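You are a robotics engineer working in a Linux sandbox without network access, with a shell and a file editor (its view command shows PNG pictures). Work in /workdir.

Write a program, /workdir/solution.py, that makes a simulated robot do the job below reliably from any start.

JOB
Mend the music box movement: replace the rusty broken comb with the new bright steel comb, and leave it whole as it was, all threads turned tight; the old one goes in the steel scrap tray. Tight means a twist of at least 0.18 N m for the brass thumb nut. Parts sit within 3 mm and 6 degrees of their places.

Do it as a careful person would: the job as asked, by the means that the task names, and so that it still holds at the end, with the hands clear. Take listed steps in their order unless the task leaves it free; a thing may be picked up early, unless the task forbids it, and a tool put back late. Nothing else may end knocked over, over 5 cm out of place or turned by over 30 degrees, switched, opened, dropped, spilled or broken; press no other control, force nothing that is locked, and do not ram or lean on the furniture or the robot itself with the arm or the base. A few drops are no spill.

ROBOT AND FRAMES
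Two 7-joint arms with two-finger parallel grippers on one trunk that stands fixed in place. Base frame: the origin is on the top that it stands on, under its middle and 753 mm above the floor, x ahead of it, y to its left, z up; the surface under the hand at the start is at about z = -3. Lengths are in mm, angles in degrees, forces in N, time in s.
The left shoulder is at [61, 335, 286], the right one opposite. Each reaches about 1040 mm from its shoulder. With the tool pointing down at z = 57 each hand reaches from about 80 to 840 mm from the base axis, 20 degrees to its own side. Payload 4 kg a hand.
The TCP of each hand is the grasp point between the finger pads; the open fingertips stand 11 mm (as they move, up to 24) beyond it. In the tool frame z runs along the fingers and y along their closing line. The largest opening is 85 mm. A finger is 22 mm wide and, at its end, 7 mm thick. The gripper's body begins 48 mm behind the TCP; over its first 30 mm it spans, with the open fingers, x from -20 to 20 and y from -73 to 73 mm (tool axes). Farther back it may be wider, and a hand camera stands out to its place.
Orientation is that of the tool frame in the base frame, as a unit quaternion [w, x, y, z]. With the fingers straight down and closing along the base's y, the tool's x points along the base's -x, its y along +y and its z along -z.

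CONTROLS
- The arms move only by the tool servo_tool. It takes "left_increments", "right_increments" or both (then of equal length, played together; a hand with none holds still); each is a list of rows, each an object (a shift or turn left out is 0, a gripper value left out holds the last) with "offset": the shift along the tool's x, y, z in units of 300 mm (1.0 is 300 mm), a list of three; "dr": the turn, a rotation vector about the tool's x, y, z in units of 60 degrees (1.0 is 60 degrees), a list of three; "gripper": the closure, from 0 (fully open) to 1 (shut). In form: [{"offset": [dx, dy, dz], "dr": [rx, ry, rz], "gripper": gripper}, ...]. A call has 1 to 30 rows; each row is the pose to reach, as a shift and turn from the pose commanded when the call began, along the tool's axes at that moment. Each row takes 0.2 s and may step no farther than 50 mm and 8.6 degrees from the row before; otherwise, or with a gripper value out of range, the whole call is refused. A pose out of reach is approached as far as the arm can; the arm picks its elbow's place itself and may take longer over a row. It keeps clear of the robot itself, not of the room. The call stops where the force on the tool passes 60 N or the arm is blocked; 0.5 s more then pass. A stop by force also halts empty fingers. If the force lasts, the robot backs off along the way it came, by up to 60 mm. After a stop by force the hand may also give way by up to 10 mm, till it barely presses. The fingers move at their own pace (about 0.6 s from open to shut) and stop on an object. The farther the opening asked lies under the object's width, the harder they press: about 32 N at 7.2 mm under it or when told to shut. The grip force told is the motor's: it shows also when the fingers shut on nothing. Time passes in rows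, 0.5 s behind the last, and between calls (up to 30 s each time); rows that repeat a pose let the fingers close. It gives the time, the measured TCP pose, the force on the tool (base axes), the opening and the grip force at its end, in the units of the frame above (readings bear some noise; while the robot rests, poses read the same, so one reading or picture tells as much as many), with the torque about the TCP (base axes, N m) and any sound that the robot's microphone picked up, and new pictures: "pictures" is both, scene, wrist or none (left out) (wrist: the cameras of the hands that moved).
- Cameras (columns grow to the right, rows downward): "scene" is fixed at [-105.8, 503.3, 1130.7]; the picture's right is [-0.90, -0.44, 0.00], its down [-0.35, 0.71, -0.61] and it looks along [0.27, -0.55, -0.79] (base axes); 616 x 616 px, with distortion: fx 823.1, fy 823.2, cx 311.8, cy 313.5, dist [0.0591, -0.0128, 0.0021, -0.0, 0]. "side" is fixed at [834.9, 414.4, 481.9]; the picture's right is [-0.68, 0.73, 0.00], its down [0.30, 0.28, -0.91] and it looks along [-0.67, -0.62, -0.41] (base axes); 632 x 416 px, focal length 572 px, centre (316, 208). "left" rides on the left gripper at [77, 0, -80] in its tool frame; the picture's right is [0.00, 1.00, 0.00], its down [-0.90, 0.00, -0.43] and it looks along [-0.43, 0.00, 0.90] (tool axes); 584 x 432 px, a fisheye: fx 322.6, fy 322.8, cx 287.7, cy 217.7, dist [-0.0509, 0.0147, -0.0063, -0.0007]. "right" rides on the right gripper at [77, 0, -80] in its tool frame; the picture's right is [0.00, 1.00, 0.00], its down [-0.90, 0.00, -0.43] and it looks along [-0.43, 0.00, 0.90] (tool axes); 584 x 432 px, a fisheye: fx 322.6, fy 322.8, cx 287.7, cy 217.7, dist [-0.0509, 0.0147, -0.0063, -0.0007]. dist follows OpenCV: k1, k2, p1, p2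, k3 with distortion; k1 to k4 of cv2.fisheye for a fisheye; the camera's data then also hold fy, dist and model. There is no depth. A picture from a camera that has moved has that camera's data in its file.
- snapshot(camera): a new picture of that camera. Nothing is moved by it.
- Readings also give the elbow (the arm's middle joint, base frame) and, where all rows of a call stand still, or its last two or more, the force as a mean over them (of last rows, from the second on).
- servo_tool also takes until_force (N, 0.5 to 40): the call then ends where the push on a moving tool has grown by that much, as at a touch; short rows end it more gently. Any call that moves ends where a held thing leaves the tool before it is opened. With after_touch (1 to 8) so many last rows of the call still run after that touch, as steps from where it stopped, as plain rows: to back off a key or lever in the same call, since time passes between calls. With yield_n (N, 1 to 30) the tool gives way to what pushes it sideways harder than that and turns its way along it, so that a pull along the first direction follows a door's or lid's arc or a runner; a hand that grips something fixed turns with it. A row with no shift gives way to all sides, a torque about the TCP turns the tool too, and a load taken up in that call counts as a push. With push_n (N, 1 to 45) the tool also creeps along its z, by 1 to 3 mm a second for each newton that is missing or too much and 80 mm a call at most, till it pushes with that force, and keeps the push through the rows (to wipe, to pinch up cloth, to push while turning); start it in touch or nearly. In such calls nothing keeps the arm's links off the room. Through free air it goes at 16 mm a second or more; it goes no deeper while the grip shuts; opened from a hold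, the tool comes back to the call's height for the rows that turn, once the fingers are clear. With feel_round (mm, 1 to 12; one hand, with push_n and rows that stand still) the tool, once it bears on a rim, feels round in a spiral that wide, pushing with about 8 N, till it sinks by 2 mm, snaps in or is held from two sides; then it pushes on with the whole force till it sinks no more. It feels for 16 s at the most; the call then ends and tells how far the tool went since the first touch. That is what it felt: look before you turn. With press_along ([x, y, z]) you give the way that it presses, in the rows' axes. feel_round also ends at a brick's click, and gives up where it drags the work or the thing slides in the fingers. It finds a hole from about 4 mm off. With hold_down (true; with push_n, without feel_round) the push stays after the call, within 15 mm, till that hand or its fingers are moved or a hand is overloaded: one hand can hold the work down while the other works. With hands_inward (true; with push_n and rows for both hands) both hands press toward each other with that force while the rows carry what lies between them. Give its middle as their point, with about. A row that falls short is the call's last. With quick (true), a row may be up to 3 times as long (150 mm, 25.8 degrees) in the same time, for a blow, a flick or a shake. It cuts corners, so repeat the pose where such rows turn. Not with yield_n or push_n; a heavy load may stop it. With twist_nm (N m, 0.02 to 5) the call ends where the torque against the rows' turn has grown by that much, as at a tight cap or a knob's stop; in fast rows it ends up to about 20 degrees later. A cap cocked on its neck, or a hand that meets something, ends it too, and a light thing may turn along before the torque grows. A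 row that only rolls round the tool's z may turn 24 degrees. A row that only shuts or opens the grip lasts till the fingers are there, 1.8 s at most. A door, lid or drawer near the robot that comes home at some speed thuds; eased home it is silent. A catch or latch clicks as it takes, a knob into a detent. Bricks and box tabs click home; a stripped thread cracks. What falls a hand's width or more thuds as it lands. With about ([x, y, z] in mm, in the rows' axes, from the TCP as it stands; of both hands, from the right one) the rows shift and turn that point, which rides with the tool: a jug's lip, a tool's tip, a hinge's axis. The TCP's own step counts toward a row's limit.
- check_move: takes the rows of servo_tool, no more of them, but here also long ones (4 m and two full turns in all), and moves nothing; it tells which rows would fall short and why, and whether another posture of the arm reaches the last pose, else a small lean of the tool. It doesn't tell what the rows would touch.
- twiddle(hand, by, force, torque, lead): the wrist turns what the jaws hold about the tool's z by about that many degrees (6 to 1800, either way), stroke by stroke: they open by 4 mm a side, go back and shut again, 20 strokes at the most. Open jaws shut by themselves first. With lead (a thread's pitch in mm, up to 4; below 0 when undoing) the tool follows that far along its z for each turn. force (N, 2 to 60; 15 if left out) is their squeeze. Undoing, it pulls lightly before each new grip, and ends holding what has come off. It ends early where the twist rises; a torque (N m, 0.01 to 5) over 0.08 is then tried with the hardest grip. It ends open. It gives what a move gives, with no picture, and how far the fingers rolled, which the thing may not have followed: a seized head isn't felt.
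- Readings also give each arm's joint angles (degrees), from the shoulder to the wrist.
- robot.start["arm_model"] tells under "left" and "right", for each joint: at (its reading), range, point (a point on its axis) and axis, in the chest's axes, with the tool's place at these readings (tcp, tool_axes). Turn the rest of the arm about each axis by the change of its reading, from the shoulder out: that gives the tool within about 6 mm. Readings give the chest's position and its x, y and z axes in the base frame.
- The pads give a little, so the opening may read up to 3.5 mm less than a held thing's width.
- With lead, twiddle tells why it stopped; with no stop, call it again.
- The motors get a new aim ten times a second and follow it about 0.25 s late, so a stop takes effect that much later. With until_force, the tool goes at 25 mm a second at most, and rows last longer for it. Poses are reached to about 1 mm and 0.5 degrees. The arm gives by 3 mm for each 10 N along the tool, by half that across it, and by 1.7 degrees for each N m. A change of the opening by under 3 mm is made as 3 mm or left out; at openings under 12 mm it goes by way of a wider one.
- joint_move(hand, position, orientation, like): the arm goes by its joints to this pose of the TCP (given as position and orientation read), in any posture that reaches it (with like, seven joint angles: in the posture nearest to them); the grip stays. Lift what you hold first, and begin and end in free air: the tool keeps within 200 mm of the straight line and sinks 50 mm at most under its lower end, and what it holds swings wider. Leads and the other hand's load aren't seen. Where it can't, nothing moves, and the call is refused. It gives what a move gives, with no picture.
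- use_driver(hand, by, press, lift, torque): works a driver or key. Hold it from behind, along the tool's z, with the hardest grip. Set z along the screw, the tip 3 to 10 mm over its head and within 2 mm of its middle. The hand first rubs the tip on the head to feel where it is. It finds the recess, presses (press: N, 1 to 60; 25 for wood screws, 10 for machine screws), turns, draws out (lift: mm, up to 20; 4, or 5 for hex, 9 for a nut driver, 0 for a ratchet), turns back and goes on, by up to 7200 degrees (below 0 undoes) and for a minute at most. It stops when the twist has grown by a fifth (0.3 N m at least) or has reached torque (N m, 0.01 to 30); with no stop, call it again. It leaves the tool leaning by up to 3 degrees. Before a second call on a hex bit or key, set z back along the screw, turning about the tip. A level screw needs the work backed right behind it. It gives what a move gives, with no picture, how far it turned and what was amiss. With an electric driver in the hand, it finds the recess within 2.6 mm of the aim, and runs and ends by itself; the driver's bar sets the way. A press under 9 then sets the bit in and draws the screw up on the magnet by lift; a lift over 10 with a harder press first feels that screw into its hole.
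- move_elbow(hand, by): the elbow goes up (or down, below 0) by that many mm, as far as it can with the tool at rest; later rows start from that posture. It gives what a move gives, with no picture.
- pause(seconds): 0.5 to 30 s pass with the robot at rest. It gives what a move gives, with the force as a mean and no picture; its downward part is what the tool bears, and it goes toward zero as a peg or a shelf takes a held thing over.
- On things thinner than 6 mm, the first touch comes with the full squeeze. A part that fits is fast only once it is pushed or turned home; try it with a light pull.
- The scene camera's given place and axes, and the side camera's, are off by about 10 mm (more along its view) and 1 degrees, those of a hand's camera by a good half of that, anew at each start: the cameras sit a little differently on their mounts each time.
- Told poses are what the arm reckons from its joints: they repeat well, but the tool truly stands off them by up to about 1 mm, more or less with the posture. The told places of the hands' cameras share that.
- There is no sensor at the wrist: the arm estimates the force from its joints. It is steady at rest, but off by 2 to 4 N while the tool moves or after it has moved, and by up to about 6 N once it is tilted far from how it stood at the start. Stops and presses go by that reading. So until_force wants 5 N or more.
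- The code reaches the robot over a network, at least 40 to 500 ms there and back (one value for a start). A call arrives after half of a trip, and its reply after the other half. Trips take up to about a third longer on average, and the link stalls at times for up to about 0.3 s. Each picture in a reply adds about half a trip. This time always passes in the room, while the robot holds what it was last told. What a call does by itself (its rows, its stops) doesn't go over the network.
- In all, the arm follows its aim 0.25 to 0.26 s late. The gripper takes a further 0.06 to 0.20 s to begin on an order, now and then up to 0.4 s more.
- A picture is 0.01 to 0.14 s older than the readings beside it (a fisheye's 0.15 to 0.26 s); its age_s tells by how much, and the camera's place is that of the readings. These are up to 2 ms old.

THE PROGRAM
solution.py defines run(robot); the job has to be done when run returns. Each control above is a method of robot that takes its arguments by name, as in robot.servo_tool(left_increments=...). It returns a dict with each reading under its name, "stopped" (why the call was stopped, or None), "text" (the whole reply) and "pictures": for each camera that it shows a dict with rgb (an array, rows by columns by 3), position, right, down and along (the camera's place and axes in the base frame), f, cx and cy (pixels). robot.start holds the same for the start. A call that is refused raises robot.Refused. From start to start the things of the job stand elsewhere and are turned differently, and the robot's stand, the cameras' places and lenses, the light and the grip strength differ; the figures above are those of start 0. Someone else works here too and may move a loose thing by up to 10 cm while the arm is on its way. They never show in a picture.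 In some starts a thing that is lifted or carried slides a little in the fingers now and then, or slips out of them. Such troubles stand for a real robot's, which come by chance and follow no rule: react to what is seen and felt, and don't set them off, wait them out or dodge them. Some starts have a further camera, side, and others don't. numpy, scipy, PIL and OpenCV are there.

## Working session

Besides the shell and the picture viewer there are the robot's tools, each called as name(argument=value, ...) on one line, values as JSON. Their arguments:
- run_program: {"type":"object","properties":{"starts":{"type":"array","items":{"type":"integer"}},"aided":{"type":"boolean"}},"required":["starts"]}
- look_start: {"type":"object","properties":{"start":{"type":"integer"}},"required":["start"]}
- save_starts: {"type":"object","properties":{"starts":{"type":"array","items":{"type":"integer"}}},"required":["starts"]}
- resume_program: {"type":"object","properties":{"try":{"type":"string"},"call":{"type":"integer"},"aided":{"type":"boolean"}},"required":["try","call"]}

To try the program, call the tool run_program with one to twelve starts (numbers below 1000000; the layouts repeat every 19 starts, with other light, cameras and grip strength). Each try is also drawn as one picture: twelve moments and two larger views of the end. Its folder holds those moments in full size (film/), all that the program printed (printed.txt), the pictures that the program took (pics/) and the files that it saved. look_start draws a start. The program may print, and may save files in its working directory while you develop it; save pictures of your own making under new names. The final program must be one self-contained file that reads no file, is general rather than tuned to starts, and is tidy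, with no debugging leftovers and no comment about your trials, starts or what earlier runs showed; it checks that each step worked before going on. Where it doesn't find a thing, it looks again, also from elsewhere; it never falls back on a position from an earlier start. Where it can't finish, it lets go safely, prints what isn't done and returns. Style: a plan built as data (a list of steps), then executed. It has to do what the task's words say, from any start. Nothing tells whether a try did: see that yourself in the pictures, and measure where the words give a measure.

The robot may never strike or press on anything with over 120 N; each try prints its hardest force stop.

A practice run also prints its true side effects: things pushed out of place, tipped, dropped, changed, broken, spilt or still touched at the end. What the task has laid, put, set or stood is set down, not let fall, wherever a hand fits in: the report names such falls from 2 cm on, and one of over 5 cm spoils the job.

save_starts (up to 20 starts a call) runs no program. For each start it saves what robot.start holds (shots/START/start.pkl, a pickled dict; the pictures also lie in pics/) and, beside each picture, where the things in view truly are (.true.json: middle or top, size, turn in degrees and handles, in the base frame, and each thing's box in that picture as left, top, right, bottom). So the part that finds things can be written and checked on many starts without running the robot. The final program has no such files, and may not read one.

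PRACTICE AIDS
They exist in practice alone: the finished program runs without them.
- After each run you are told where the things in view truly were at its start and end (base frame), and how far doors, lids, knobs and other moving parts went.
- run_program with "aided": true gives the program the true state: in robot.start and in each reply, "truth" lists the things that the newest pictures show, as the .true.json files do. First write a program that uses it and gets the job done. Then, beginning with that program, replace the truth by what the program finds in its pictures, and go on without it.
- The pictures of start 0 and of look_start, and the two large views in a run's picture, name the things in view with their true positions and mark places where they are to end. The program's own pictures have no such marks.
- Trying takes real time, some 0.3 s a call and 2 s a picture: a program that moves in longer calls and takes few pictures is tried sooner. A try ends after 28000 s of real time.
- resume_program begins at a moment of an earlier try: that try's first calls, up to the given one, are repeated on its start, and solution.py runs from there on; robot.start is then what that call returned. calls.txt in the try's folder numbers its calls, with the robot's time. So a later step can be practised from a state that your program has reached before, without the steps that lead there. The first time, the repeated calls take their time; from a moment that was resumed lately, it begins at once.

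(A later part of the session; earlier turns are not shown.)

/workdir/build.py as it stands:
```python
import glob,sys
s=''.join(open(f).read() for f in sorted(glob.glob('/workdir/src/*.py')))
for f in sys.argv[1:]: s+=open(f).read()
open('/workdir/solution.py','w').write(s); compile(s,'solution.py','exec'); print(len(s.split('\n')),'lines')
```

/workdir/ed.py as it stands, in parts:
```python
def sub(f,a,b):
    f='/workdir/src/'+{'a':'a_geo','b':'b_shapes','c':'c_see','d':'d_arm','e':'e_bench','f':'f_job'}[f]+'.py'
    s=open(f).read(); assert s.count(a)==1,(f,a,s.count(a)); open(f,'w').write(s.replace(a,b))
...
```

```bash
cd /workdir && cat src/c_see.py src/e_bench.py
```

```text
# ---------------------------------------------------------------- pictures

def sample(image, pixels):
    """The image's values at (column, row) places of any shape; 0 outside."""
    flat = pixels.reshape(-1, 1, 2).astype(np.float32)
    values = [cv2.remap(image, flat[k:k + 30000], None, cv2.INTER_LINEAR)
              for k in range(0, len(flat), 30000)]
    return np.concatenate(values or [np.zeros(0)]).reshape(pixels.shape[:-1] + image.shape[2:])


def edge_field(tone, blur):
    """Per pixel, how clearly an edge runs there, as a vector at twice the angle of its normal."""
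    gx, gy = (cv2.Sobel(tone, -1, *order, scale=1 / 8) for order in ((1, 0), (0, 1)))
    xx, xy, yy = (cv2.GaussianBlur(g.sum(2), (0, 0), blur) for g in (gx * gx, gx * gy, gy * gy))
    return np.dstack([xx - yy, 2 * xy]) / (xx + yy + 0.04 ** 2)[..., None]


def doubled(normals):
    x, y = normals[..., 0], normals[..., 1]
    return np.stack([x * x - y * y, 2 * x * y], -1)


def dark_spots(grey):
    """The round dark spots on even ground in a picture: rows of column, row."""
    sizes, layers = np.array((1.5, 2.2, 3.2, 4.6)), []
    for size in sizes:
        smooth = cv2.GaussianBlur(grey, (0, 0), size)
        xx, xy, yy = (cv2.Sobel(smooth, -1, *order, scale=size ** 2 / 4)
                      for order in ((2, 0), (1, 1), (0, 2)))
        layers.append((xx + yy) / 2 - np.hypot((xx - yy) / 2, xy))
    depth = cv2.GaussianBlur(np.max(layers, 0), (0, 0), 1)
    peaks = (depth == cv2.dilate(depth, np.ones((7, 7)))) & (depth > 0.03)
    spots = np.argwhere(peaks)[:, ::-1].astype(float)
    for step in np.eye(2):
        before, here, after = (sample(depth, spots + k * step) for k in (-1, 0, 1))
        spots += np.outer(np.clip((after - before) / (4 * here - 2 * (before + after) + 1e-9), -1, 1), step)
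    radii = 2 * sizes[np.argmax(layers, 0)[peaks]] + 1
    ring = sample(grey, spots[:, None] + radii[:, None, None] * disc(1, (0, 0), sides=12).corners[:, :2])
    rise = ring - sample(grey, spots)[:, None]
    return spots[rise.min(1) > np.maximum(0.15, 0.45 * rise.max(1))]


class Mount:
    """How a hand camera truly sits against the place that the robot tells."""

    def __init__(self):
        self.pose = np.eye(4)


class View:
    """A picture of a hand camera."""

    def __init__(self, picture, mount, hand):
        self.mount, self.hand = mount, hand
        self.told = np.eye(4)
        self.told[:3] = np.transpose([picture[k] for k in ("right", "down", "along", "position")])
        self.focal = np.array([picture["f"], picture["fy"]])
        self.centre = np.array([picture["cx"], picture["cy"]])
        self.angles = np.linspace(0, 1.4, 400)
        self.radii = self.angles * np.polyval([*picture["dist"][::-1], 1], self.angles ** 2)
        self.rgb = cv2.GaussianBlur(np.float32(picture["rgb"]), (0, 0), 0.7)
        self.green = np.median(self.rgb[..., 1]) + 1
        self.tone = np.log(self.rgb + 40)
        self.field = edge_field(self.tone, 1.0)
        self.spots = dark_spots(np.log(self.rgb.max(2) + 20))
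        free = np.ones(self.rgb.shape[:2], np.uint8)
        free[tuple(np.clip(self.spots[:, ::-1].round(), 0, np.array(free.shape) - 1).astype(int).T)] = 0
        self.near_spot = np.exp(-(cv2.distanceTransform(free, cv2.DIST_L2, 3).clip(0, 20) / 3) ** 2)

    @property
    def pose(self):
        return self.told @ self.mount.pose

    @property
    def eye(self):
        return self.pose[:3, 3]

    def project(self, points):
        local = placed(inv(self.pose), points)
        angle = np.arctan2(norm(local[..., :2], axis=-1, keepdims=True), local[..., 2:])
        return self.centre + self.focal * unit(local[..., :2]) * np.interp(angle, self.angles, self.radii)

    def rays(self, pixels):
        flat = (pixels - self.centre) / self.focal
        angle = np.interp(norm(flat, axis=1, keepdims=True), self.radii, self.angles)
        return turned(self.pose, np.c_[unit(flat) * np.sin(angle), np.cos(angle)])

    def frames(self, pixels):
        inside = (pixels > 4) & (pixels < np.array(self.rgb.shape[1::-1]) - 5)
        return inside.all(-1) & (norm((pixels - self.centre) / self.focal, axis=-1) < 1)

    def sees(self, points, others):
        """Which points lie in the picture with neither the hand nor the other things before them."""
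        hidden = [thing.hides(points, self.eye, -0.7) for thing in others]
        return self.frames(self.project(points)) & ~np.any([self.hand.hides(points, self.eye, 1), *hidden], 0)

    def outline(self, thing, poses):
        """The thing's edge points at these poses: places, pixels, normals, and which face the eye."""
        points, tangents, first, second = thing.edges.transpose(1, 0, 2)
        toward = placed(inv(poses), self.eye) - points
        a, b = (toward * first).sum(-1) > 0, (toward * second).sum(-1) > 0
        facing = (a ^ b) | (a & b & ((first * second).sum(-1) < 0.5))
        places = placed(poses, points)
        pixels = self.project(places)
        along = unit(self.project(places + turned(poses, tangents)) - pixels)
        return places, pixels, along[..., ::-1] * (-1, 1), facing

    def holes(self, thing, poses):
        """The places of the thing's holes at these poses, and which face the eye."""
        points, normals = thing.holes.transpose(1, 0, 2)
        return placed(poses, points), (unit(placed(inv(poses), self.eye) - points) * normals).sum(-1) > 0.3

    def match(self, thing, others, reach):
        """Ties points of the thing to edges and spots within reach (px): view, points, pixels, ways."""
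        places, pixels, normals, facing = self.outline(thing, thing.pose)
        seen = facing & self.sees(places, [thing, *others])
        steps = np.arange(-reach - 1, reach + 1.01, 0.25)
        across = sample(self.rgb, pixels[:, None] + steps[:, None] * normals[:, None])
        change = across[:, :-8] - across[:, 8:]
        slope = thing.contrast * change[..., 1] if thing.contrast else norm(change, axis=2)
        best = slope.argmax(1)
        seen &= (slope.max(1) > 10) & (best > 0) & (best < slope.shape[1] - 1)
        ties = list(zip(thing.edges[seen, 0], (pixels + normals * steps[best + 4, None])[seen], normals[seen]))
        places, facing = self.holes(thing, thing.pose)
        for k in np.flatnonzero(facing & self.sees(places, others)) if len(self.spots) else ():
            away = norm(self.spots - self.project(places[k]), axis=1)
            if away.min() < reach + 1:
                ties += [(thing.holes[k, 0], self.spots[away.argmin()], way) for way in np.eye(2)] * 8
        return [(self, *map(np.array, zip(*ties)))] if ties else []


FLAT = (30, 30, 0, 0, 0, 20)        # how far a pose may give: shifts (mm), turns (degrees)
UPRIGHT = (30, 30, 30, 0, 0, 20)
FREE = (10, 10, 10, 10, 10, 10)
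NUDGE = (1, 1, 0, 0, 0, 1)
IN_HAND = (0.1, 0.1, 0.3, 0.1, 0.1, 0.1)
MOUNTED = (6, 6, 10, 0.6, 0.6, 0.6)


def fit(thing, views, others, give, reaches, mount=None, ties=None):
    """Adjusts the thing's pose, and the camera's mount if given, to the pictures.

    Each round ties the thing to what lies within its reach; the first takes the ties given, if any.
    """
    bodies = [thing, mount] if mount else [thing]
    scale = np.array([give, MOUNTED][:len(bodies)], float)
    starts = [body.pose for body in bodies]
    x = np.zeros(scale.size)

    def misses(x):
        for body, start, (shift, turn) in zip(bodies, starts, (x * scale.ravel()).reshape(-1, 2, 3)):
            body.pose = start @ pose(shift, turn)
        return np.concatenate([((view.project(placed(thing.pose, points)) - pixels) * ways).sum(1)
                               for view, points, pixels, ways in ties] or [np.zeros(0)])

    for reach in reaches:
        ties = ties or [tie for view in views for tie in view.match(thing, others, reach)]
        for _ in range(3):
            miss = misses(x)
            slopes = np.transpose([(misses(x + d) - miss) / 1e-3 for d in np.eye(len(x)) * 1e-3])
            weighted = slopes.T / (1 + (miss / (0.3 * reach)) ** 2)
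            x = x - np.linalg.solve(weighted @ slopes + np.eye(len(x)), weighted @ miss + x)
        misses(x)
        ties = None


def likeness(thing, poses, views, others=None):
    """How well the pictures bear out the thing at each pose, from about 0 to 1.

    With others, there is one pose, and what they or the thing itself hide does not count.
    """
    found, due = np.zeros((2, 2) + poses.shape[:-2])
    for view in views:
        places, pixels, normals, facing = view.outline(thing, poses)
        facing &= view.frames(pixels) if others is None else view.sees(places, [thing, *others])
        found[0] += ((sample(view.field, pixels) * doubled(normals)).sum(-1) * facing).sum(-1)
        due[0] += facing.sum(-1)
        places, facing = view.holes(thing, poses)
        pixels = view.project(places)
        facing &= view.frames(pixels) if others is None else view.sees(places, others)
        found[1] += (sample(view.near_spot, pixels) * facing).sum(-1)
        due[1] += facing.sum(-1)
    return (found[0] + 6 * found[1]) / np.maximum(due[0] + 6 * due[1], 20)


def rim_scores(rim, views, grid, height, tint=None):
    """Per yaw, how well a level rim at a height fits the pictures at each place of a square grid."""
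    cell, layers = grid[0, 1, 0] - grid[0, 0, 0], 0
    for view in views:
        tone = sample(view.tone, view.project(np.dstack([grid, np.full(grid.shape[:2], height)])))
        hue = tone[..., :2] - tone[..., 1:]
        tinted = [np.exp(-(norm(hue - np.float32(tint), axis=2) / 0.3) ** 2)] if tint else []
        layers = layers + np.dstack([edge_field(tone, 1.3), *tinted])
    size = int(norm(rim[:, 0, :2], axis=1).max() / cell) + 7
    for yaw in np.arange(-90, 90, 180 / size):
        points, _, _, outward = turned(about_z(yaw), rim).transpose(1, 0, 2)
        on, within, without = (tuple(((points + step * outward)[:, 1::-1] / cell + size).round().astype(int).T)
                               for step in (0, -6, 6))
        stamp = np.zeros((2 * size + 1, 2 * size + 1, 3), np.float32)
        stamp[..., :2][on] = doubled(outward)
        stamp[..., 2][within], stamp[..., 2][without] = 2, -2
        yield yaw, sum(cv2.filter2D(layers[..., k], -1, stamp[..., k]) for k in range(layers.shape[2]))


def grid_round(middle, cell, half):
    return (np.indices((2 * half, 2 * half))[::-1].transpose(1, 2, 0) - half) * cell + middle[:2]


def sweep(thing, view, floor, board=None):
    """Sets a large upright thing where its rim and colour best fit the picture."""
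    grid = grid_round(view.eye, 2.0, 240)
    allowed = abs((grid - board.pose[:2, 3]) @ board.pose[:2, 0]) < 110 if board else 1
    scores = rim_scores(thing.edges, [view], grid, floor + thing.edges[0, 0, 2], thing.tint)
    _, yaw, x, y = max(((allowed * score).max(), yaw, *grid.reshape(-1, 2)[(allowed * score).argmax()])
                       for yaw, score in scores)
    thing.pose = pose((x, y, floor), (0, 0, yaw))


def poses_on_edge(part, views, floors):
    """Likely poses of the part when it stands on a narrow side, where no hole shows from above."""
    low, high = part.edges[:, 0].min(0), part.edges[:, 0].max(0)
    back, length = (0, high[1]) if part.round else (low[0], high[1] - 1)
    rim = block((0, part.height), (-length, length), (0, 0)).rim(True, 1)
    grid, poses = grid_round(views[0].hand.pose[:3, 3], 1.0, 100), []
    for height in np.add(floors, high[0] - back):
        tries = [(score.max(), yaw, *grid.reshape(-1, 2)[score.argmax()])
                 for yaw, score in rim_scores(rim, views, grid, height)]
        poses += [pose((x, y, height), (0, 0, yaw)) @ about_y(90) @ pose((-back, 0, 0))
                  for _, yaw, x, y in sorted(tries)[-8:]]
    return poses + [T @ pose((0, 0, part.height), (180, 0, 0)) for T in poses]


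def find_holes(views, floor):
    """The places where dark spots of two pictures meet, at the height of things on the bench."""
    found = [np.zeros((0, 3))]
    for one, two in combinations(views, 2):
        a, b, base = one.rays(one.spots), two.rays(two.spots), two.eye - one.eye
        cos = a @ b.T
        near = ((a @ base)[:, None] - cos * (b @ base)) / (1 - cos ** 2 + 1e-9)
        p = one.eye + near[..., None] * a[:, None]
        q = two.eye + (near * cos - b @ base)[..., None] * b
        meet = (norm(p - q, axis=2) < 1.5) & (cos < 0.99) & (abs(p[..., 2] - floor - 42) < 50) & (near < 330)
        found.append((p + q)[meet] / 2)
    return np.vstack(found)


def poses_on_holes(part, holes):
    """Every pose that puts the holes of one of the part's faces on holes that were found."""
    if part.round:
        turns = [about_z(yaw) @ about_y(tilt) for tilt in range(0, 181, 15)
                 for yaw in np.arange(0, 360, 15 / max(np.sin(np.radians(tilt)), 0.01))]
        frames = [pose(hole) for hole in holes]
    else:
        turns = [about_y(roll) for roll in range(0, 360, 8)]
        frames = []
        for i, k in np.argwhere(abs(norm(holes[:, None] - holes, axis=2) - 2 * DOWEL_Y) < 1.5):
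            middle, y = (holes[i] + holes[k]) / 2, unit(holes[i] - holes[k])
            known = any(norm(F[:3, 3] - middle) < 1 and F[:3, 1] @ y > 0.997 for F in frames)
            if not known and norm(holes - middle, axis=1).min() < 1.5:
                x = unit(np.cross(y, (0, 0, 1)))
                frames.append(pose(middle))
                frames[-1][:3, :3] = np.c_[x, y, np.cross(x, y)]
    on_face = np.array([turn @ pose((0, 0, -z)) for turn in turns for z in (0, part.height)])
    on_face = on_face[on_face[:, 2, 2] * np.resize((-1, 1), len(on_face)) > -0.2]
    return (np.reshape(frames, (-1, 1, 4, 4)) @ on_face).reshape(-1, 4, 4)


def credible(part, views, others):
    """Whether the part is clear of the other things, mostly in sight, and of the right colour."""
    core = placed(part.pose, [(0, y, part.height / 2) for y in (-8, 8)])
    if any(thing.gap(core) < (0 if isinstance(thing, Part) else -2) for thing in others):
        return False
    edges = np.vstack([part.edges, part.edges[:, [0, 1, 3, 2]]])
    places, normals = placed(part.pose, edges[:, 0] - 2 * edges[:, 3]), turned(part.pose, edges[:, 2])
    colours, due = [], 0
    for view in views:
        facing = places[(unit(view.eye - places) * normals).sum(1) > 0.5]
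        colours.append(sample(view.rgb, view.project(facing))[view.sees(facing, others)] / view.green)
        due += len(facing)
    red, green, blue = np.vstack(colours).T
    return (len(red) > 0.3 * due and np.mean((part.shade[0] < green) & (green < part.shade[1])) > 0.3
            and part.warmth[0] <= np.median((red - blue) / (red + blue + 0.01)) <= part.warmth[1])


def best_fit(part, poses, views, others, give=FREE):
    """Fits the part from the likeliest of the poses; gives the best likeness and its pose."""
    if not len(poses):
        return 0, None
    poses, before, fits = np.array(poses), part.pose, [(0, None)]
    rough = np.concatenate([likeness(part, poses[k:k + 500], views) for k in range(0, len(poses), 500)])
    while len(fits) < 9 and rough.max() > -1:
        part.pose = poses[rough.argmax()]
        rough[(norm((poses - part.pose)[:, :3, 3], axis=1) < 4) & (askew(poses, part.pose) < 24)] = -1
        fit(part, views, others, give, (4, 2.5, 1.5))
        doubtful = len(views) > 1 and not credible(part, views, others)
        fits.append((0 if doubtful else likeness(part, part.pose, views, others), part.pose))
    part.pose = before
    return max(fits, key=itemgetter(0))



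# ---------------------------------------------------------------- the bench

CLEAR = 125                     # height of the TCP over the board at which the hand passes over everything
LEDGES = (-8, 0, 4, 20, 23)     # heights of the table, the board, the tray, the movement's base and plate


class Bench:
    """What is known of the things on the bench, and the ways to find it out."""

    def __init__(self, robot):
        self.left, self.right = Arm(robot, "left"), Arm(robot, "right")
        self.arm = self.right       # the one that is over the bench
        self.movement, self.board, self.tray = make_movement(), make_board(), make_tray()
        self.parts = {part.name: part for part in make_parts()}
        self.fixtures = []
        self.home = None            # where the movement stood at first
        self.adrift = False         # whether the movement or the tray has to be found anew
        self.lookouts = cycle([(270, -90, 290), (260, -10, 300), (250, 50, 280)])

    @property
    def floor(self):
        return self.movement.pose[2, 3]

    def things(self, *but):
        parts = [part for part in self.parts.values() if not part.lost]
        return [thing for thing in (self.movement, self.board, self.tray, *parts, *self.fixtures)
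                if thing.pose is not None and thing not in but]

    def room(self, points, *but):
        return min(thing.gap(points) for thing in self.things(*but))

    def on_stud(self, part):
        return (part is not self.arm.load and part.pose is not None and tilt_of(part.pose) < 20
                and apart(part.pose, self.movement.pose) < 4 and part.pose[2, 3] < self.floor + STUD_TOP)

    def lowest(self, tool, margin):
        """The tool let down from above till the hand or its load is within margin of something."""
        arm = self.arm
        points = hand_skin(round(arm.opening) if arm.load else WIDE_OPEN)
        if arm.load:
            points = np.vstack([points, placed(arm.hold, np.vstack([arm.load.edges[:, 0], arm.load.holes[:, 0]]))])
        tool = raised(tool, self.floor + CLEAR - tool[2, 3])
        for _ in range(10):
            tool = raised(tool, -max(self.room(placed(tool, points), arm.load) - margin, 0))
        return tool

    def over(self, tool):
        return raised(tool, max(self.floor + CLEAR - tool[2, 3], 0))

    def rise(self):
        """Draws the hand back along its fingers and up over everything, or else up and upright."""
        arm, back = self.arm, self.arm.aim @ pose((0, 0, -15))
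        if arm.aim[2, 3] < self.floor + CLEAR - 3 and not arm.glide([back, self.over(back)], step=20):
            upright = tool_at(arm.aim[:3, 3] + (0, 10 * arm.sign, 0), yaw_of(arm.aim @ DOWN))
            arm.move(self.over(upright), step=20)

    def travel(self, target, opening=WIDE_OPEN):
        self.rise()
        self.arm.move(self.over(target), target, opening=opening)

    def park(self):
        *stops, waiting = self.arm.way_out()
        self.rise()
        if apart(self.arm.aim, waiting) > 50:
            self.arm.move(*stops)
        self.arm.unwind(waiting)

    def unwind(self):
        self.arm.unwind(self.movement.pose @ tool_at((30, 0, 220), 90 * self.arm.sign))

    def use(self, arm):
        """Brings this arm over the bench in place of the other."""
        if arm is not self.arm:
            self.park()
            self.arm = arm
            arm.move(*arm.way_out()[1::-1], opening=WIDE_OPEN)
            self.unwind()
        if not arm.calibrated:
            self.calibrate([], FLAT)

    def use_arm_for(self, *places):
        """Changes arms if only the other one can point down on all these places."""
        def slack(arm):
            return min(300, *(apart(place, pose(arm.shoulder)) for place in places))

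        self.use(max((self.arm, self.right, self.left), key=slack))

    def overview(self):
        """A picture from high up, each time from another place."""
        self.arm.move(tool_at(np.multiply(next(self.lookouts), (1, -self.arm.sign, 1)), 0, 12))
        return self.arm.look()

    def find_large(self, thing, view, floor, give=FLAT):
        """Finds the board, the movement or the tray in an overview."""
        others = [] if thing is self.movement or self.movement.pose is None else [self.movement]
        before = thing.pose
        sweep(thing, view, floor, self.board if thing is self.movement else None)
        fit(thing, [view], others, give, (6, 3, 2))
        if likeness(thing, thing.pose, [view], others) < 0.45:
            thing.pose = before
            raise Setback(f"the {thing.name} is not to be seen")

    def calibrate(self, views, give):
        """Looks at the movement from three sides, and fits the camera's mount along with it."""
        arm, movement = self.arm, self.movement
        for place, yaw, pitch in (((30, 0, 125), 0, 25), ((0, 0, 120), 90, 0), ((0, 0, 120), 180, 0)):
            arm.move(movement.pose @ tool_at(place, yaw * arm.sign, pitch), opening=WIDE_OPEN)
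            views.append(arm.look())
        ties = []
        for view in views:
            seeming = copy(movement)
            sweep(seeming, view, self.floor, self.board)
            fit(seeming, [view], [], UPRIGHT, (8, 4, 2))
            ties += view.match(seeming, [], 3)
        with self.stack_following():
            fit(movement, views, [], give, (30, 10, 6, 3, 2), arm.mount, ties)
        arm.calibrated = likeness(movement, movement.pose, views, []) > 0.68
        if not arm.calibrated:
            arm.mount.pose = np.eye(4)
            raise Setback("the pictures of the movement do not agree")

    @contextmanager
    def stack_following(self):
        """Keeps the parts on the stud with the movement while its pose is corrected."""
        stack = [(part, inv(self.movement.pose) @ part.pose) for part in self.parts.values() if self.on_stud(part)]
        yield
        for part, local in stack:
            part.pose = self.movement.pose @ local

    def track(self, thing, views):
        """Follows the movement or the tray, which may have slid or turned."""
        others, fits = self.things(thing), []
        for afresh in (False, True):
            seeming = copy(thing)
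            if afresh:
                sweep(seeming, views[-1], self.floor)
            fit(seeming, views, others, FLAT, (8, 4, 2))
            fits.append((likeness(seeming, seeming.pose, views, others), seeming.pose))
            if fits[-1][0] > 0.68:
                break
        score, found = max(fits, key=itemgetter(0))
        self.adrift = score < 0.5 or apart(found, thing.pose) > 20
        if self.adrift:
            raise Setback(f"the {thing.name} is not where it was")
        with self.stack_following():
            thing.pose = found

    def recognise(self, part, views, guesses=()):
        """The likeness and the pose of the part in these pictures."""
        others = self.things(part)
        poses = [*guesses, *poses_on_holes(part, np.reshape(
            [hole for hole in find_holes(views, self.floor)
             if self.room(hole, part, self.movement, self.board, self.tray) > 2], (-1, 3)))]
        score, found = best_fit(part, poses, views, others)
        if score < 0.55 and len(views) > 2:
            poses = poses_on_edge(part, views, self.floor + np.array(LEDGES))
            edge_score, on_edge = best_fit(part, poses, views, others)
            if edge_score > 0.55 and likeness(part, on_edge, views) > 0.45:
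                score, found = edge_score, on_edge
        if score and min(tilt_of(found), 180 - tilt_of(found)) < 7:
            lean = lean_of(found)
            level = swung(found, unit(lean) * 180 * round(norm(lean) / 180) - lean)
            flat_score, flat = best_fit(part, [level], views, others, UPRIGHT)
            if flat_score > score - 0.05:
                score, found = flat_score, flat
        return score, part.plainest(found) if score else None

    def stud_poses(self, part):
        """The poses that the part may have after falling back over the stud."""
        yaws = (0,) if part.round else range(-90, 90, 6)
        return [self.movement.pose @ pose((0, 0, z), (0, 0, yaw))
                for z in range(part.seat, STUD_TOP, 2) for yaw in yaws]

    def vantages(self, place):
        """Poses to look down from on a place, over it, or beside it where the room is tight."""
        def free(stand):
            tools = [self.arm.above(stand, turn) for turn in (30, -30, -80, -125, 80, 125)]
            return [tool for tool in tools if self.room(placed(self.over(tool), hand_skin(WIDE_OPEN))) > 20]

        best = []
        for away in (0, 25, 50, 75):
            stands = [pose(way) @ place for way in disc(away + 0.1, (0, 0), sides=8).corners]
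            best = max(best, *map(free, stands), key=len)
            if len(best) > 3:
                break
        height = max([self.floor + 60, *(self.lowest(tool, 25)[2, 3] for tool in best)])
        return [raised(tool, height - tool[2, 3]) for tool in best]

    def look_for(self, part, place):
        """Looks down on a place from more and more sides till the part shows clearly."""
        self.use_arm_for(place)
        arm, views, vantages = self.arm, [], self.vantages(place)
        for tool, enough in zip(vantages, np.linspace(0.68, 0.45, len(vantages))):
            with suppress(Setback):
                (arm.move if views and apart(arm.aim, tool) < 5 else self.travel)(tool)
            views.append(arm.look())
            if len(views) < 2:
                continue
            guesses = [] if part.lost else [part.pose]
            if apart(place, self.movement.pose) < 40:
                self.track(self.movement, views)
                guesses += self.stud_poses(part)
            score, found = self.recognise(part, views, guesses)
            if score > enough:
                return found
        return None

    def locate(self, part):
        """Finds the part where it was last seen, or else anywhere on the bench."""
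        rounds = [self.board.pose @ pose((x, y, 0)) for x, y in
                  ((-70, 0), (-50, 140), (-40, 250), (40, 140), (40, -140), (-50, -140), (-40, -250))]
        for place in [part.pose, *sorted(rounds, key=lambda place: apart(place, part.pose))]:
            found = self.look_for(part, place)
            if found is not None and apart(found, place) > 35:
                part.pose, part.lost = found, False
                found = self.look_for(part, found)
            part.lost = found is None
            if not part.lost:
                part.pose = found
                return
        raise Setback(f"the {part.name} is not to be seen")
```

```bash
cd /workdir && cat dbg.py dbg2.py lg.sh ed.py; cat t12.py
```

```text
# ================================================================ practice logging (not in the final file)
import pickle as _pk, time as _tm, traceback as _tb
np.set_printoptions(suppress=True, precision=1, linewidth=200)
_LOG = open('log.txt', 'w'); _S = {'t': 0, 'n': 0, 'tr': {}, 'job': None, 'calls': 0}
_N = {'nut':'brass thumb nut','bar':'black clamp bar','old comb':'rusty broken comb','new comb':'bright steel comb','movement':'music box movement','tray':'steel scrap tray','board':'red project board'}
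def _log(*a): print('%6.1f' % _S['t'], *a, file=_LOG, flush=True)
def _err(thing, T=None):
    T = thing.pose if T is None else T
    if T is None: return 'None'
    c = placed(T, {'nut':(0,0,7.5),'bar':(0,0,4.5),'movement':(30,0,37),'tray':(0,0,9),'board':(0,0,-4)}.get(thing.name,(13.5,0,5.5)))[0]
    s = '%s at%s y%.0f t%.0f' % (thing.name, c, yaw_of(T), tilt_of(T)); t = _S['tr'].get(_N[thing.name])
    if t: s += ' ERR%s y%.0f (t%s)' % (c - t['centre'], wrap(yaw_of(T) - t['yaw'] - 90), t.get('tilt'))
    return s
class _R:
    def __init__(s, r): s.r = r; s.start = r.start; s.Refused = r.Refused
    def __getattr__(s, name):
        def f(**kw):
            _S['calls'] += 1
            r = getattr(s.r, name)(**kw); _S['t'] = r.get('time_s', _S['t'])
            for t in r.get('truth') or []:
                if 'centre' in t: _S['tr'][t['name']] = t
            side = kw.get('hand') or kw.get('camera') or ('left' if 'left_increments' in kw else 'right')
            ex = ' | '.join(l for l in r['text'].split('\n') if not l.startswith(('time_s','left_','right_','chest','left joints','right joints')) and 'stops so far' not in l and 'as much as' not in l)
            if name == 'snapshot':
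                a = getattr(_S['job'], side); _S['n'] += 1; p = dict(r['pictures'][side]); p['rgb'] = cv2.imencode('.png', p['rgb'])[1]; j = _S['job']
                _pk.dump({'pic': p, 'truth': list(_S['tr'].values()), 'p': a.pose[:3,3], 'R': a.pose[:3,:3], 'w': a.opening, 'side': side, 'mount': a.mount.pose, 'poses': {t.name: t.pose for t in (j.movement, j.board, j.tray, *j.parts.values())}, 'lost': [q.name for q in j.parts.values() if q.lost], 'hold': a.hold, 'load': a.load and a.load.name}, open('v%03d.pkl' % _S['n'], 'wb'))
                _log('   . look', _S['n'])
            elif name == 'check_move': _log('   . check', ex[:200])
            elif name == 'pause': _S.setdefault('tz', []).append(r['right_ft_torque'][2])
            else:
                q = r[side+'_orientation']; T = pose(r[side+'_position'], Rotation.from_quat(q[1:]+q[:1]).as_rotvec(degrees=True))
                _log('   .', side[0], '#%d' % _S['calls'], T[:3,3], 'y%.0f t%.0f' % (yaw_of(T@DOWN), tilt_of(T@DOWN)), 'F', np.array(r[side+'_contact_force']), 'Tz', r[side+'_ft_torque'][2], 'w', r[side+'_gripper_width'], 'g%.0f' % r[side+'_grip_force'], 'J', np.round(r[side+'_joint angles']).astype(int), *[k for k in kw if k in ('until_force','feel_round','like')], ex[:160])
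            return r
        return f
def _wrap(cls, name, after=None, before=None):
    f = getattr(cls, name)
    def g(self, *a, **k):
        if before: _log(name, before(self, *a))
        t0 = _tm.process_time()
        try: r = f(self, *a, **k)
        except Setback as e:
            if not getattr(e, 'seen', 0): e.seen = 1; _log('SETBACK in', name, e)
            raise
        if after: _log(name, after(self, r, *a), '(%.0fs)' % (_tm.process_time() - t0))
        return r
    setattr(cls, name, g)
def _hold(h): return '%s p%.1f' % (h[:3,3], np.degrees(np.arctan2(h[0,2], -h[2,2])))
_wrap(Job, 'carry_out', None, lambda s, f, *a: '==== %s %s #%d' % (f.__name__, a, _S['calls']))
_wrap(Job, 'track', lambda s, r, t, v: '%s L%.2f' % (_err(t), likeness(t, t.pose, v, s.things(t))))
_wrap(Job, 'find_large', lambda s, r, t, v, *a: '%s L%.2f' % (_err(t), likeness(t, t.pose, [v], [])))
_wrap(Job, 'calibrate', lambda s, r, v, g: '%s L%.2f mount %s %s' % (_err(s.movement), likeness(s.movement, s.movement.pose, v, []), s.arm.mount.pose[:3,3], turn_of(s.arm.mount.pose)))
_wrap(Job, 'recognise', lambda s, r, p, v, *a: '%s v%d-%d %.2f %s' % (p.name, _S['n']-len(v)+1, _S['n'], r[0], r[1] is not None and _err(p, r[1])))
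_wrap(Job, 'choose', lambda s, r, p, *a: '%s hold %s w%d goal %s t%.0f' % (p.name, _hold(r[0]), r[1], (inv(s.movement.pose) @ r[2])[:3,3], tilt_of(r[2])))
_wrap(Job, 'check_hold', lambda s, r, v: 'v%d %s %s L%.2f' % (_S['n'], _hold(s.arm.hold), _err(s.arm.load), likeness(s.arm.load, s.arm.load.pose, [v], [])), lambda s, v: _hold(s.arm.hold) + ' ' + _err(s.arm.load))
_wrap(Job, 'stroke', lambda s, r, f, *a: '%s %s out %.0f drag %.1f up %.0f nut %s mv %s' % (f.__name__, np.array(a), *r, s.turned_up(), *[(_S['tr'].get(_N[n]) or {}).get('yaw') for n in ('nut', 'movement')]))
_wrap(Job, 'release', None, lambda s: s.arm.load and '%s h%.1f' % (_err(s.arm.load), s.arm.load.pose[2,3] - s.floor))
for _n in ('keep_in_sight', 'take', 'carry', 'slip_on', 'set_down', 'draw_off', 'locate', 'shift', 'reach_round_nut', 'recover'): _wrap(Job, _n)
_mv = Arm.move
def _m(self, *t, **k):
    _mv(self, *t, **k)
    if k.get('step') == 10: _log('settle miss', (self.pose - t[-1])[:3, 3])
Arm.move = _m
_init = Job.__init__
def _i(self, robot): _S['job'] = self; _init(self, robot)
Job.__init__ = _i
_run = run
def run(robot):
    try: _run(_R(robot))
    except Exception: _log(_tb.format_exc()); raise


# ---- practice only: let go of the load on the way, to exercise the recovery
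_rng = None; _D = {'left': None, 'n': 0}
_take0, _servo0 = Job.take, Arm.servo
def _arm_drop(job, on_stud):
    global _rng
    _rng = _rng or np.random.default_rng(int(abs(job.movement.pose[0, 3]) * 1000) % 99991)
    _D['left'] = _rng.uniform(8, 110 if on_stud else 260) if _rng.random() < 0.6 and _D['n'] < 4 else None
def _take(self, part, *a): _arm_drop(self, self.on_stud(part)); return _take0(self, part, *a)
Job.take = _take
_spin0 = Job.spin_nut_to
def _spin(self, to): _spin0(self, to); _arm_drop(self, True)
Job.spin_nut_to = _spin
def _servo(self, poses, opening=None, **limits):
    if self.load and _D['left'] is not None and not limits:
        way = np.cumsum(norm(np.diff([T[:3, 3] for T in (self.aim, *poses)], axis=0), axis=1))
        if way[-1] > _D['left']:
            k = int(np.searchsorted(way, _D['left'])); _D['left'] = None; _D['n'] += 1
            _servo0(self, poses[:k + 1], opening)
            part, self.load = self.load, None
            _log('SETBACK (drop)', part.name, (inv(_S['job'].movement.pose) @ part.pose)[:3, 3])
            _servo0(self, [self.aim], self.width + 5)
            part.lost = True
            e = Setback("drop"); e.seen = 1; raise e
        _D['left'] -= way[-1]
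    return _servo0(self, poses, opening, **limits)
Arm.servo = _servo
#!/bin/bash
for d in "$@"; do echo "== $d"; grep -E 'SETBACK|Traceback|Error' $d/log.txt | cut -c1-140 | head -10
echo "spins $(grep -c 'stroke spin' $d/log.txt) twiststops $(grep -c 'torque grew' $d/log.txt) wring $(grep -c 'stroke wring' $d/log.txt) $(grep 'stroke wring' $d/log.txt | tail -1 | sed -E 's/.*(out .*) \(.*/\1/') feel $(grep -c feel_round $d/log.txt) reach $(grep -c 'out of reach' $d/log.txt) end $(tail -1 $d/log.txt | cut -c1-7)"
grep recognise $d/log.txt | sed -E 's/.*recognise (\S+).* v([0-9-]+) (\S+).*/\1:\2:\3/' | tr '\n' ' ' | cut -c1-520; echo; done
def sub(f,a,b):
    f='/workdir/src/'+{'a':'a_geo','b':'b_shapes','c':'c_see','d':'d_arm','e':'e_bench','f':'f_job'}[f]+'.py'
    s=open(f).read(); assert s.count(a)==1,(f,a,s.count(a)); open(f,'w').write(s.replace(a,b))
def swap(f,start,end,b):
    f='/workdir/src/'+{'a':'a_geo','b':'b_shapes','c':'c_see','d':'d_arm','e':'e_bench','f':'f_job'}[f]+'.py'
    s=open(f).read(); assert s.count(start)==1,(start,s.count(start)); i=s.index(start); j=s.index(end,i+len(start)) if end else len(s); open(f,'w').write(s[:i]+b+s[j:])
from dev import *
import time
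class Rb:
    start=pickle.load(open('shots/15/start.pkl','rb'))
    def check_move(s,**k): return {'text':'every row is in reach'}
def job_at(f):
    d=pickle.load(open(f,'rb')); j=Job(Rb())
    for t in (j.movement,j.board,j.tray,*j.parts.values()): t.pose=d['poses'][t.name]
    j.fixtures=make_fixtures(j.board); j.use=lambda a:setattr(j,'arm',a); return j
if __name__=='__main__':
    j=job_at('runs/017_start110/v056.pkl'); p=j.parts['new comb']
    for xy in ((89,218),(109,216),(100,110),(150,290)):
        t0=time.time(); V=j.vantages(pose((*xy,0))); s=f'{xy} {len(V)} {V[0][:3,3].round()} {time.time()-t0:.1f}s: '
        for yaw in range(-180,180,45):
            j.arm=j.right; p.pose=pose((*xy,j.floor-8),(0,0,yaw))@pose((-13.5,0,0)); t0=time.time()
            try:
                h,w,g=j.choose(p,[(raised(j.movement.pose,40),0)],10); s+=f'{j.arm.side[0]} w{w} t{tilt_of(p.pose@inv(h)@DOWN):.0f} {"S" if apart(g,j.movement.pose)<5 else "-"}{tilt_of(g):.0f} {time.time()-t0:.0f}s|'
            except Setback: s+='NONE|'
        print(s)
```

```bash
cd /workdir && python - <<'E'
from ed import *
sub('e','edge_score > 0.55','edge_score > 0.6')
E
mkdir -p v/src_020 && cp src/*.py v/src_020/ && python build.py dbg.py
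```

```text
1522 lines
```

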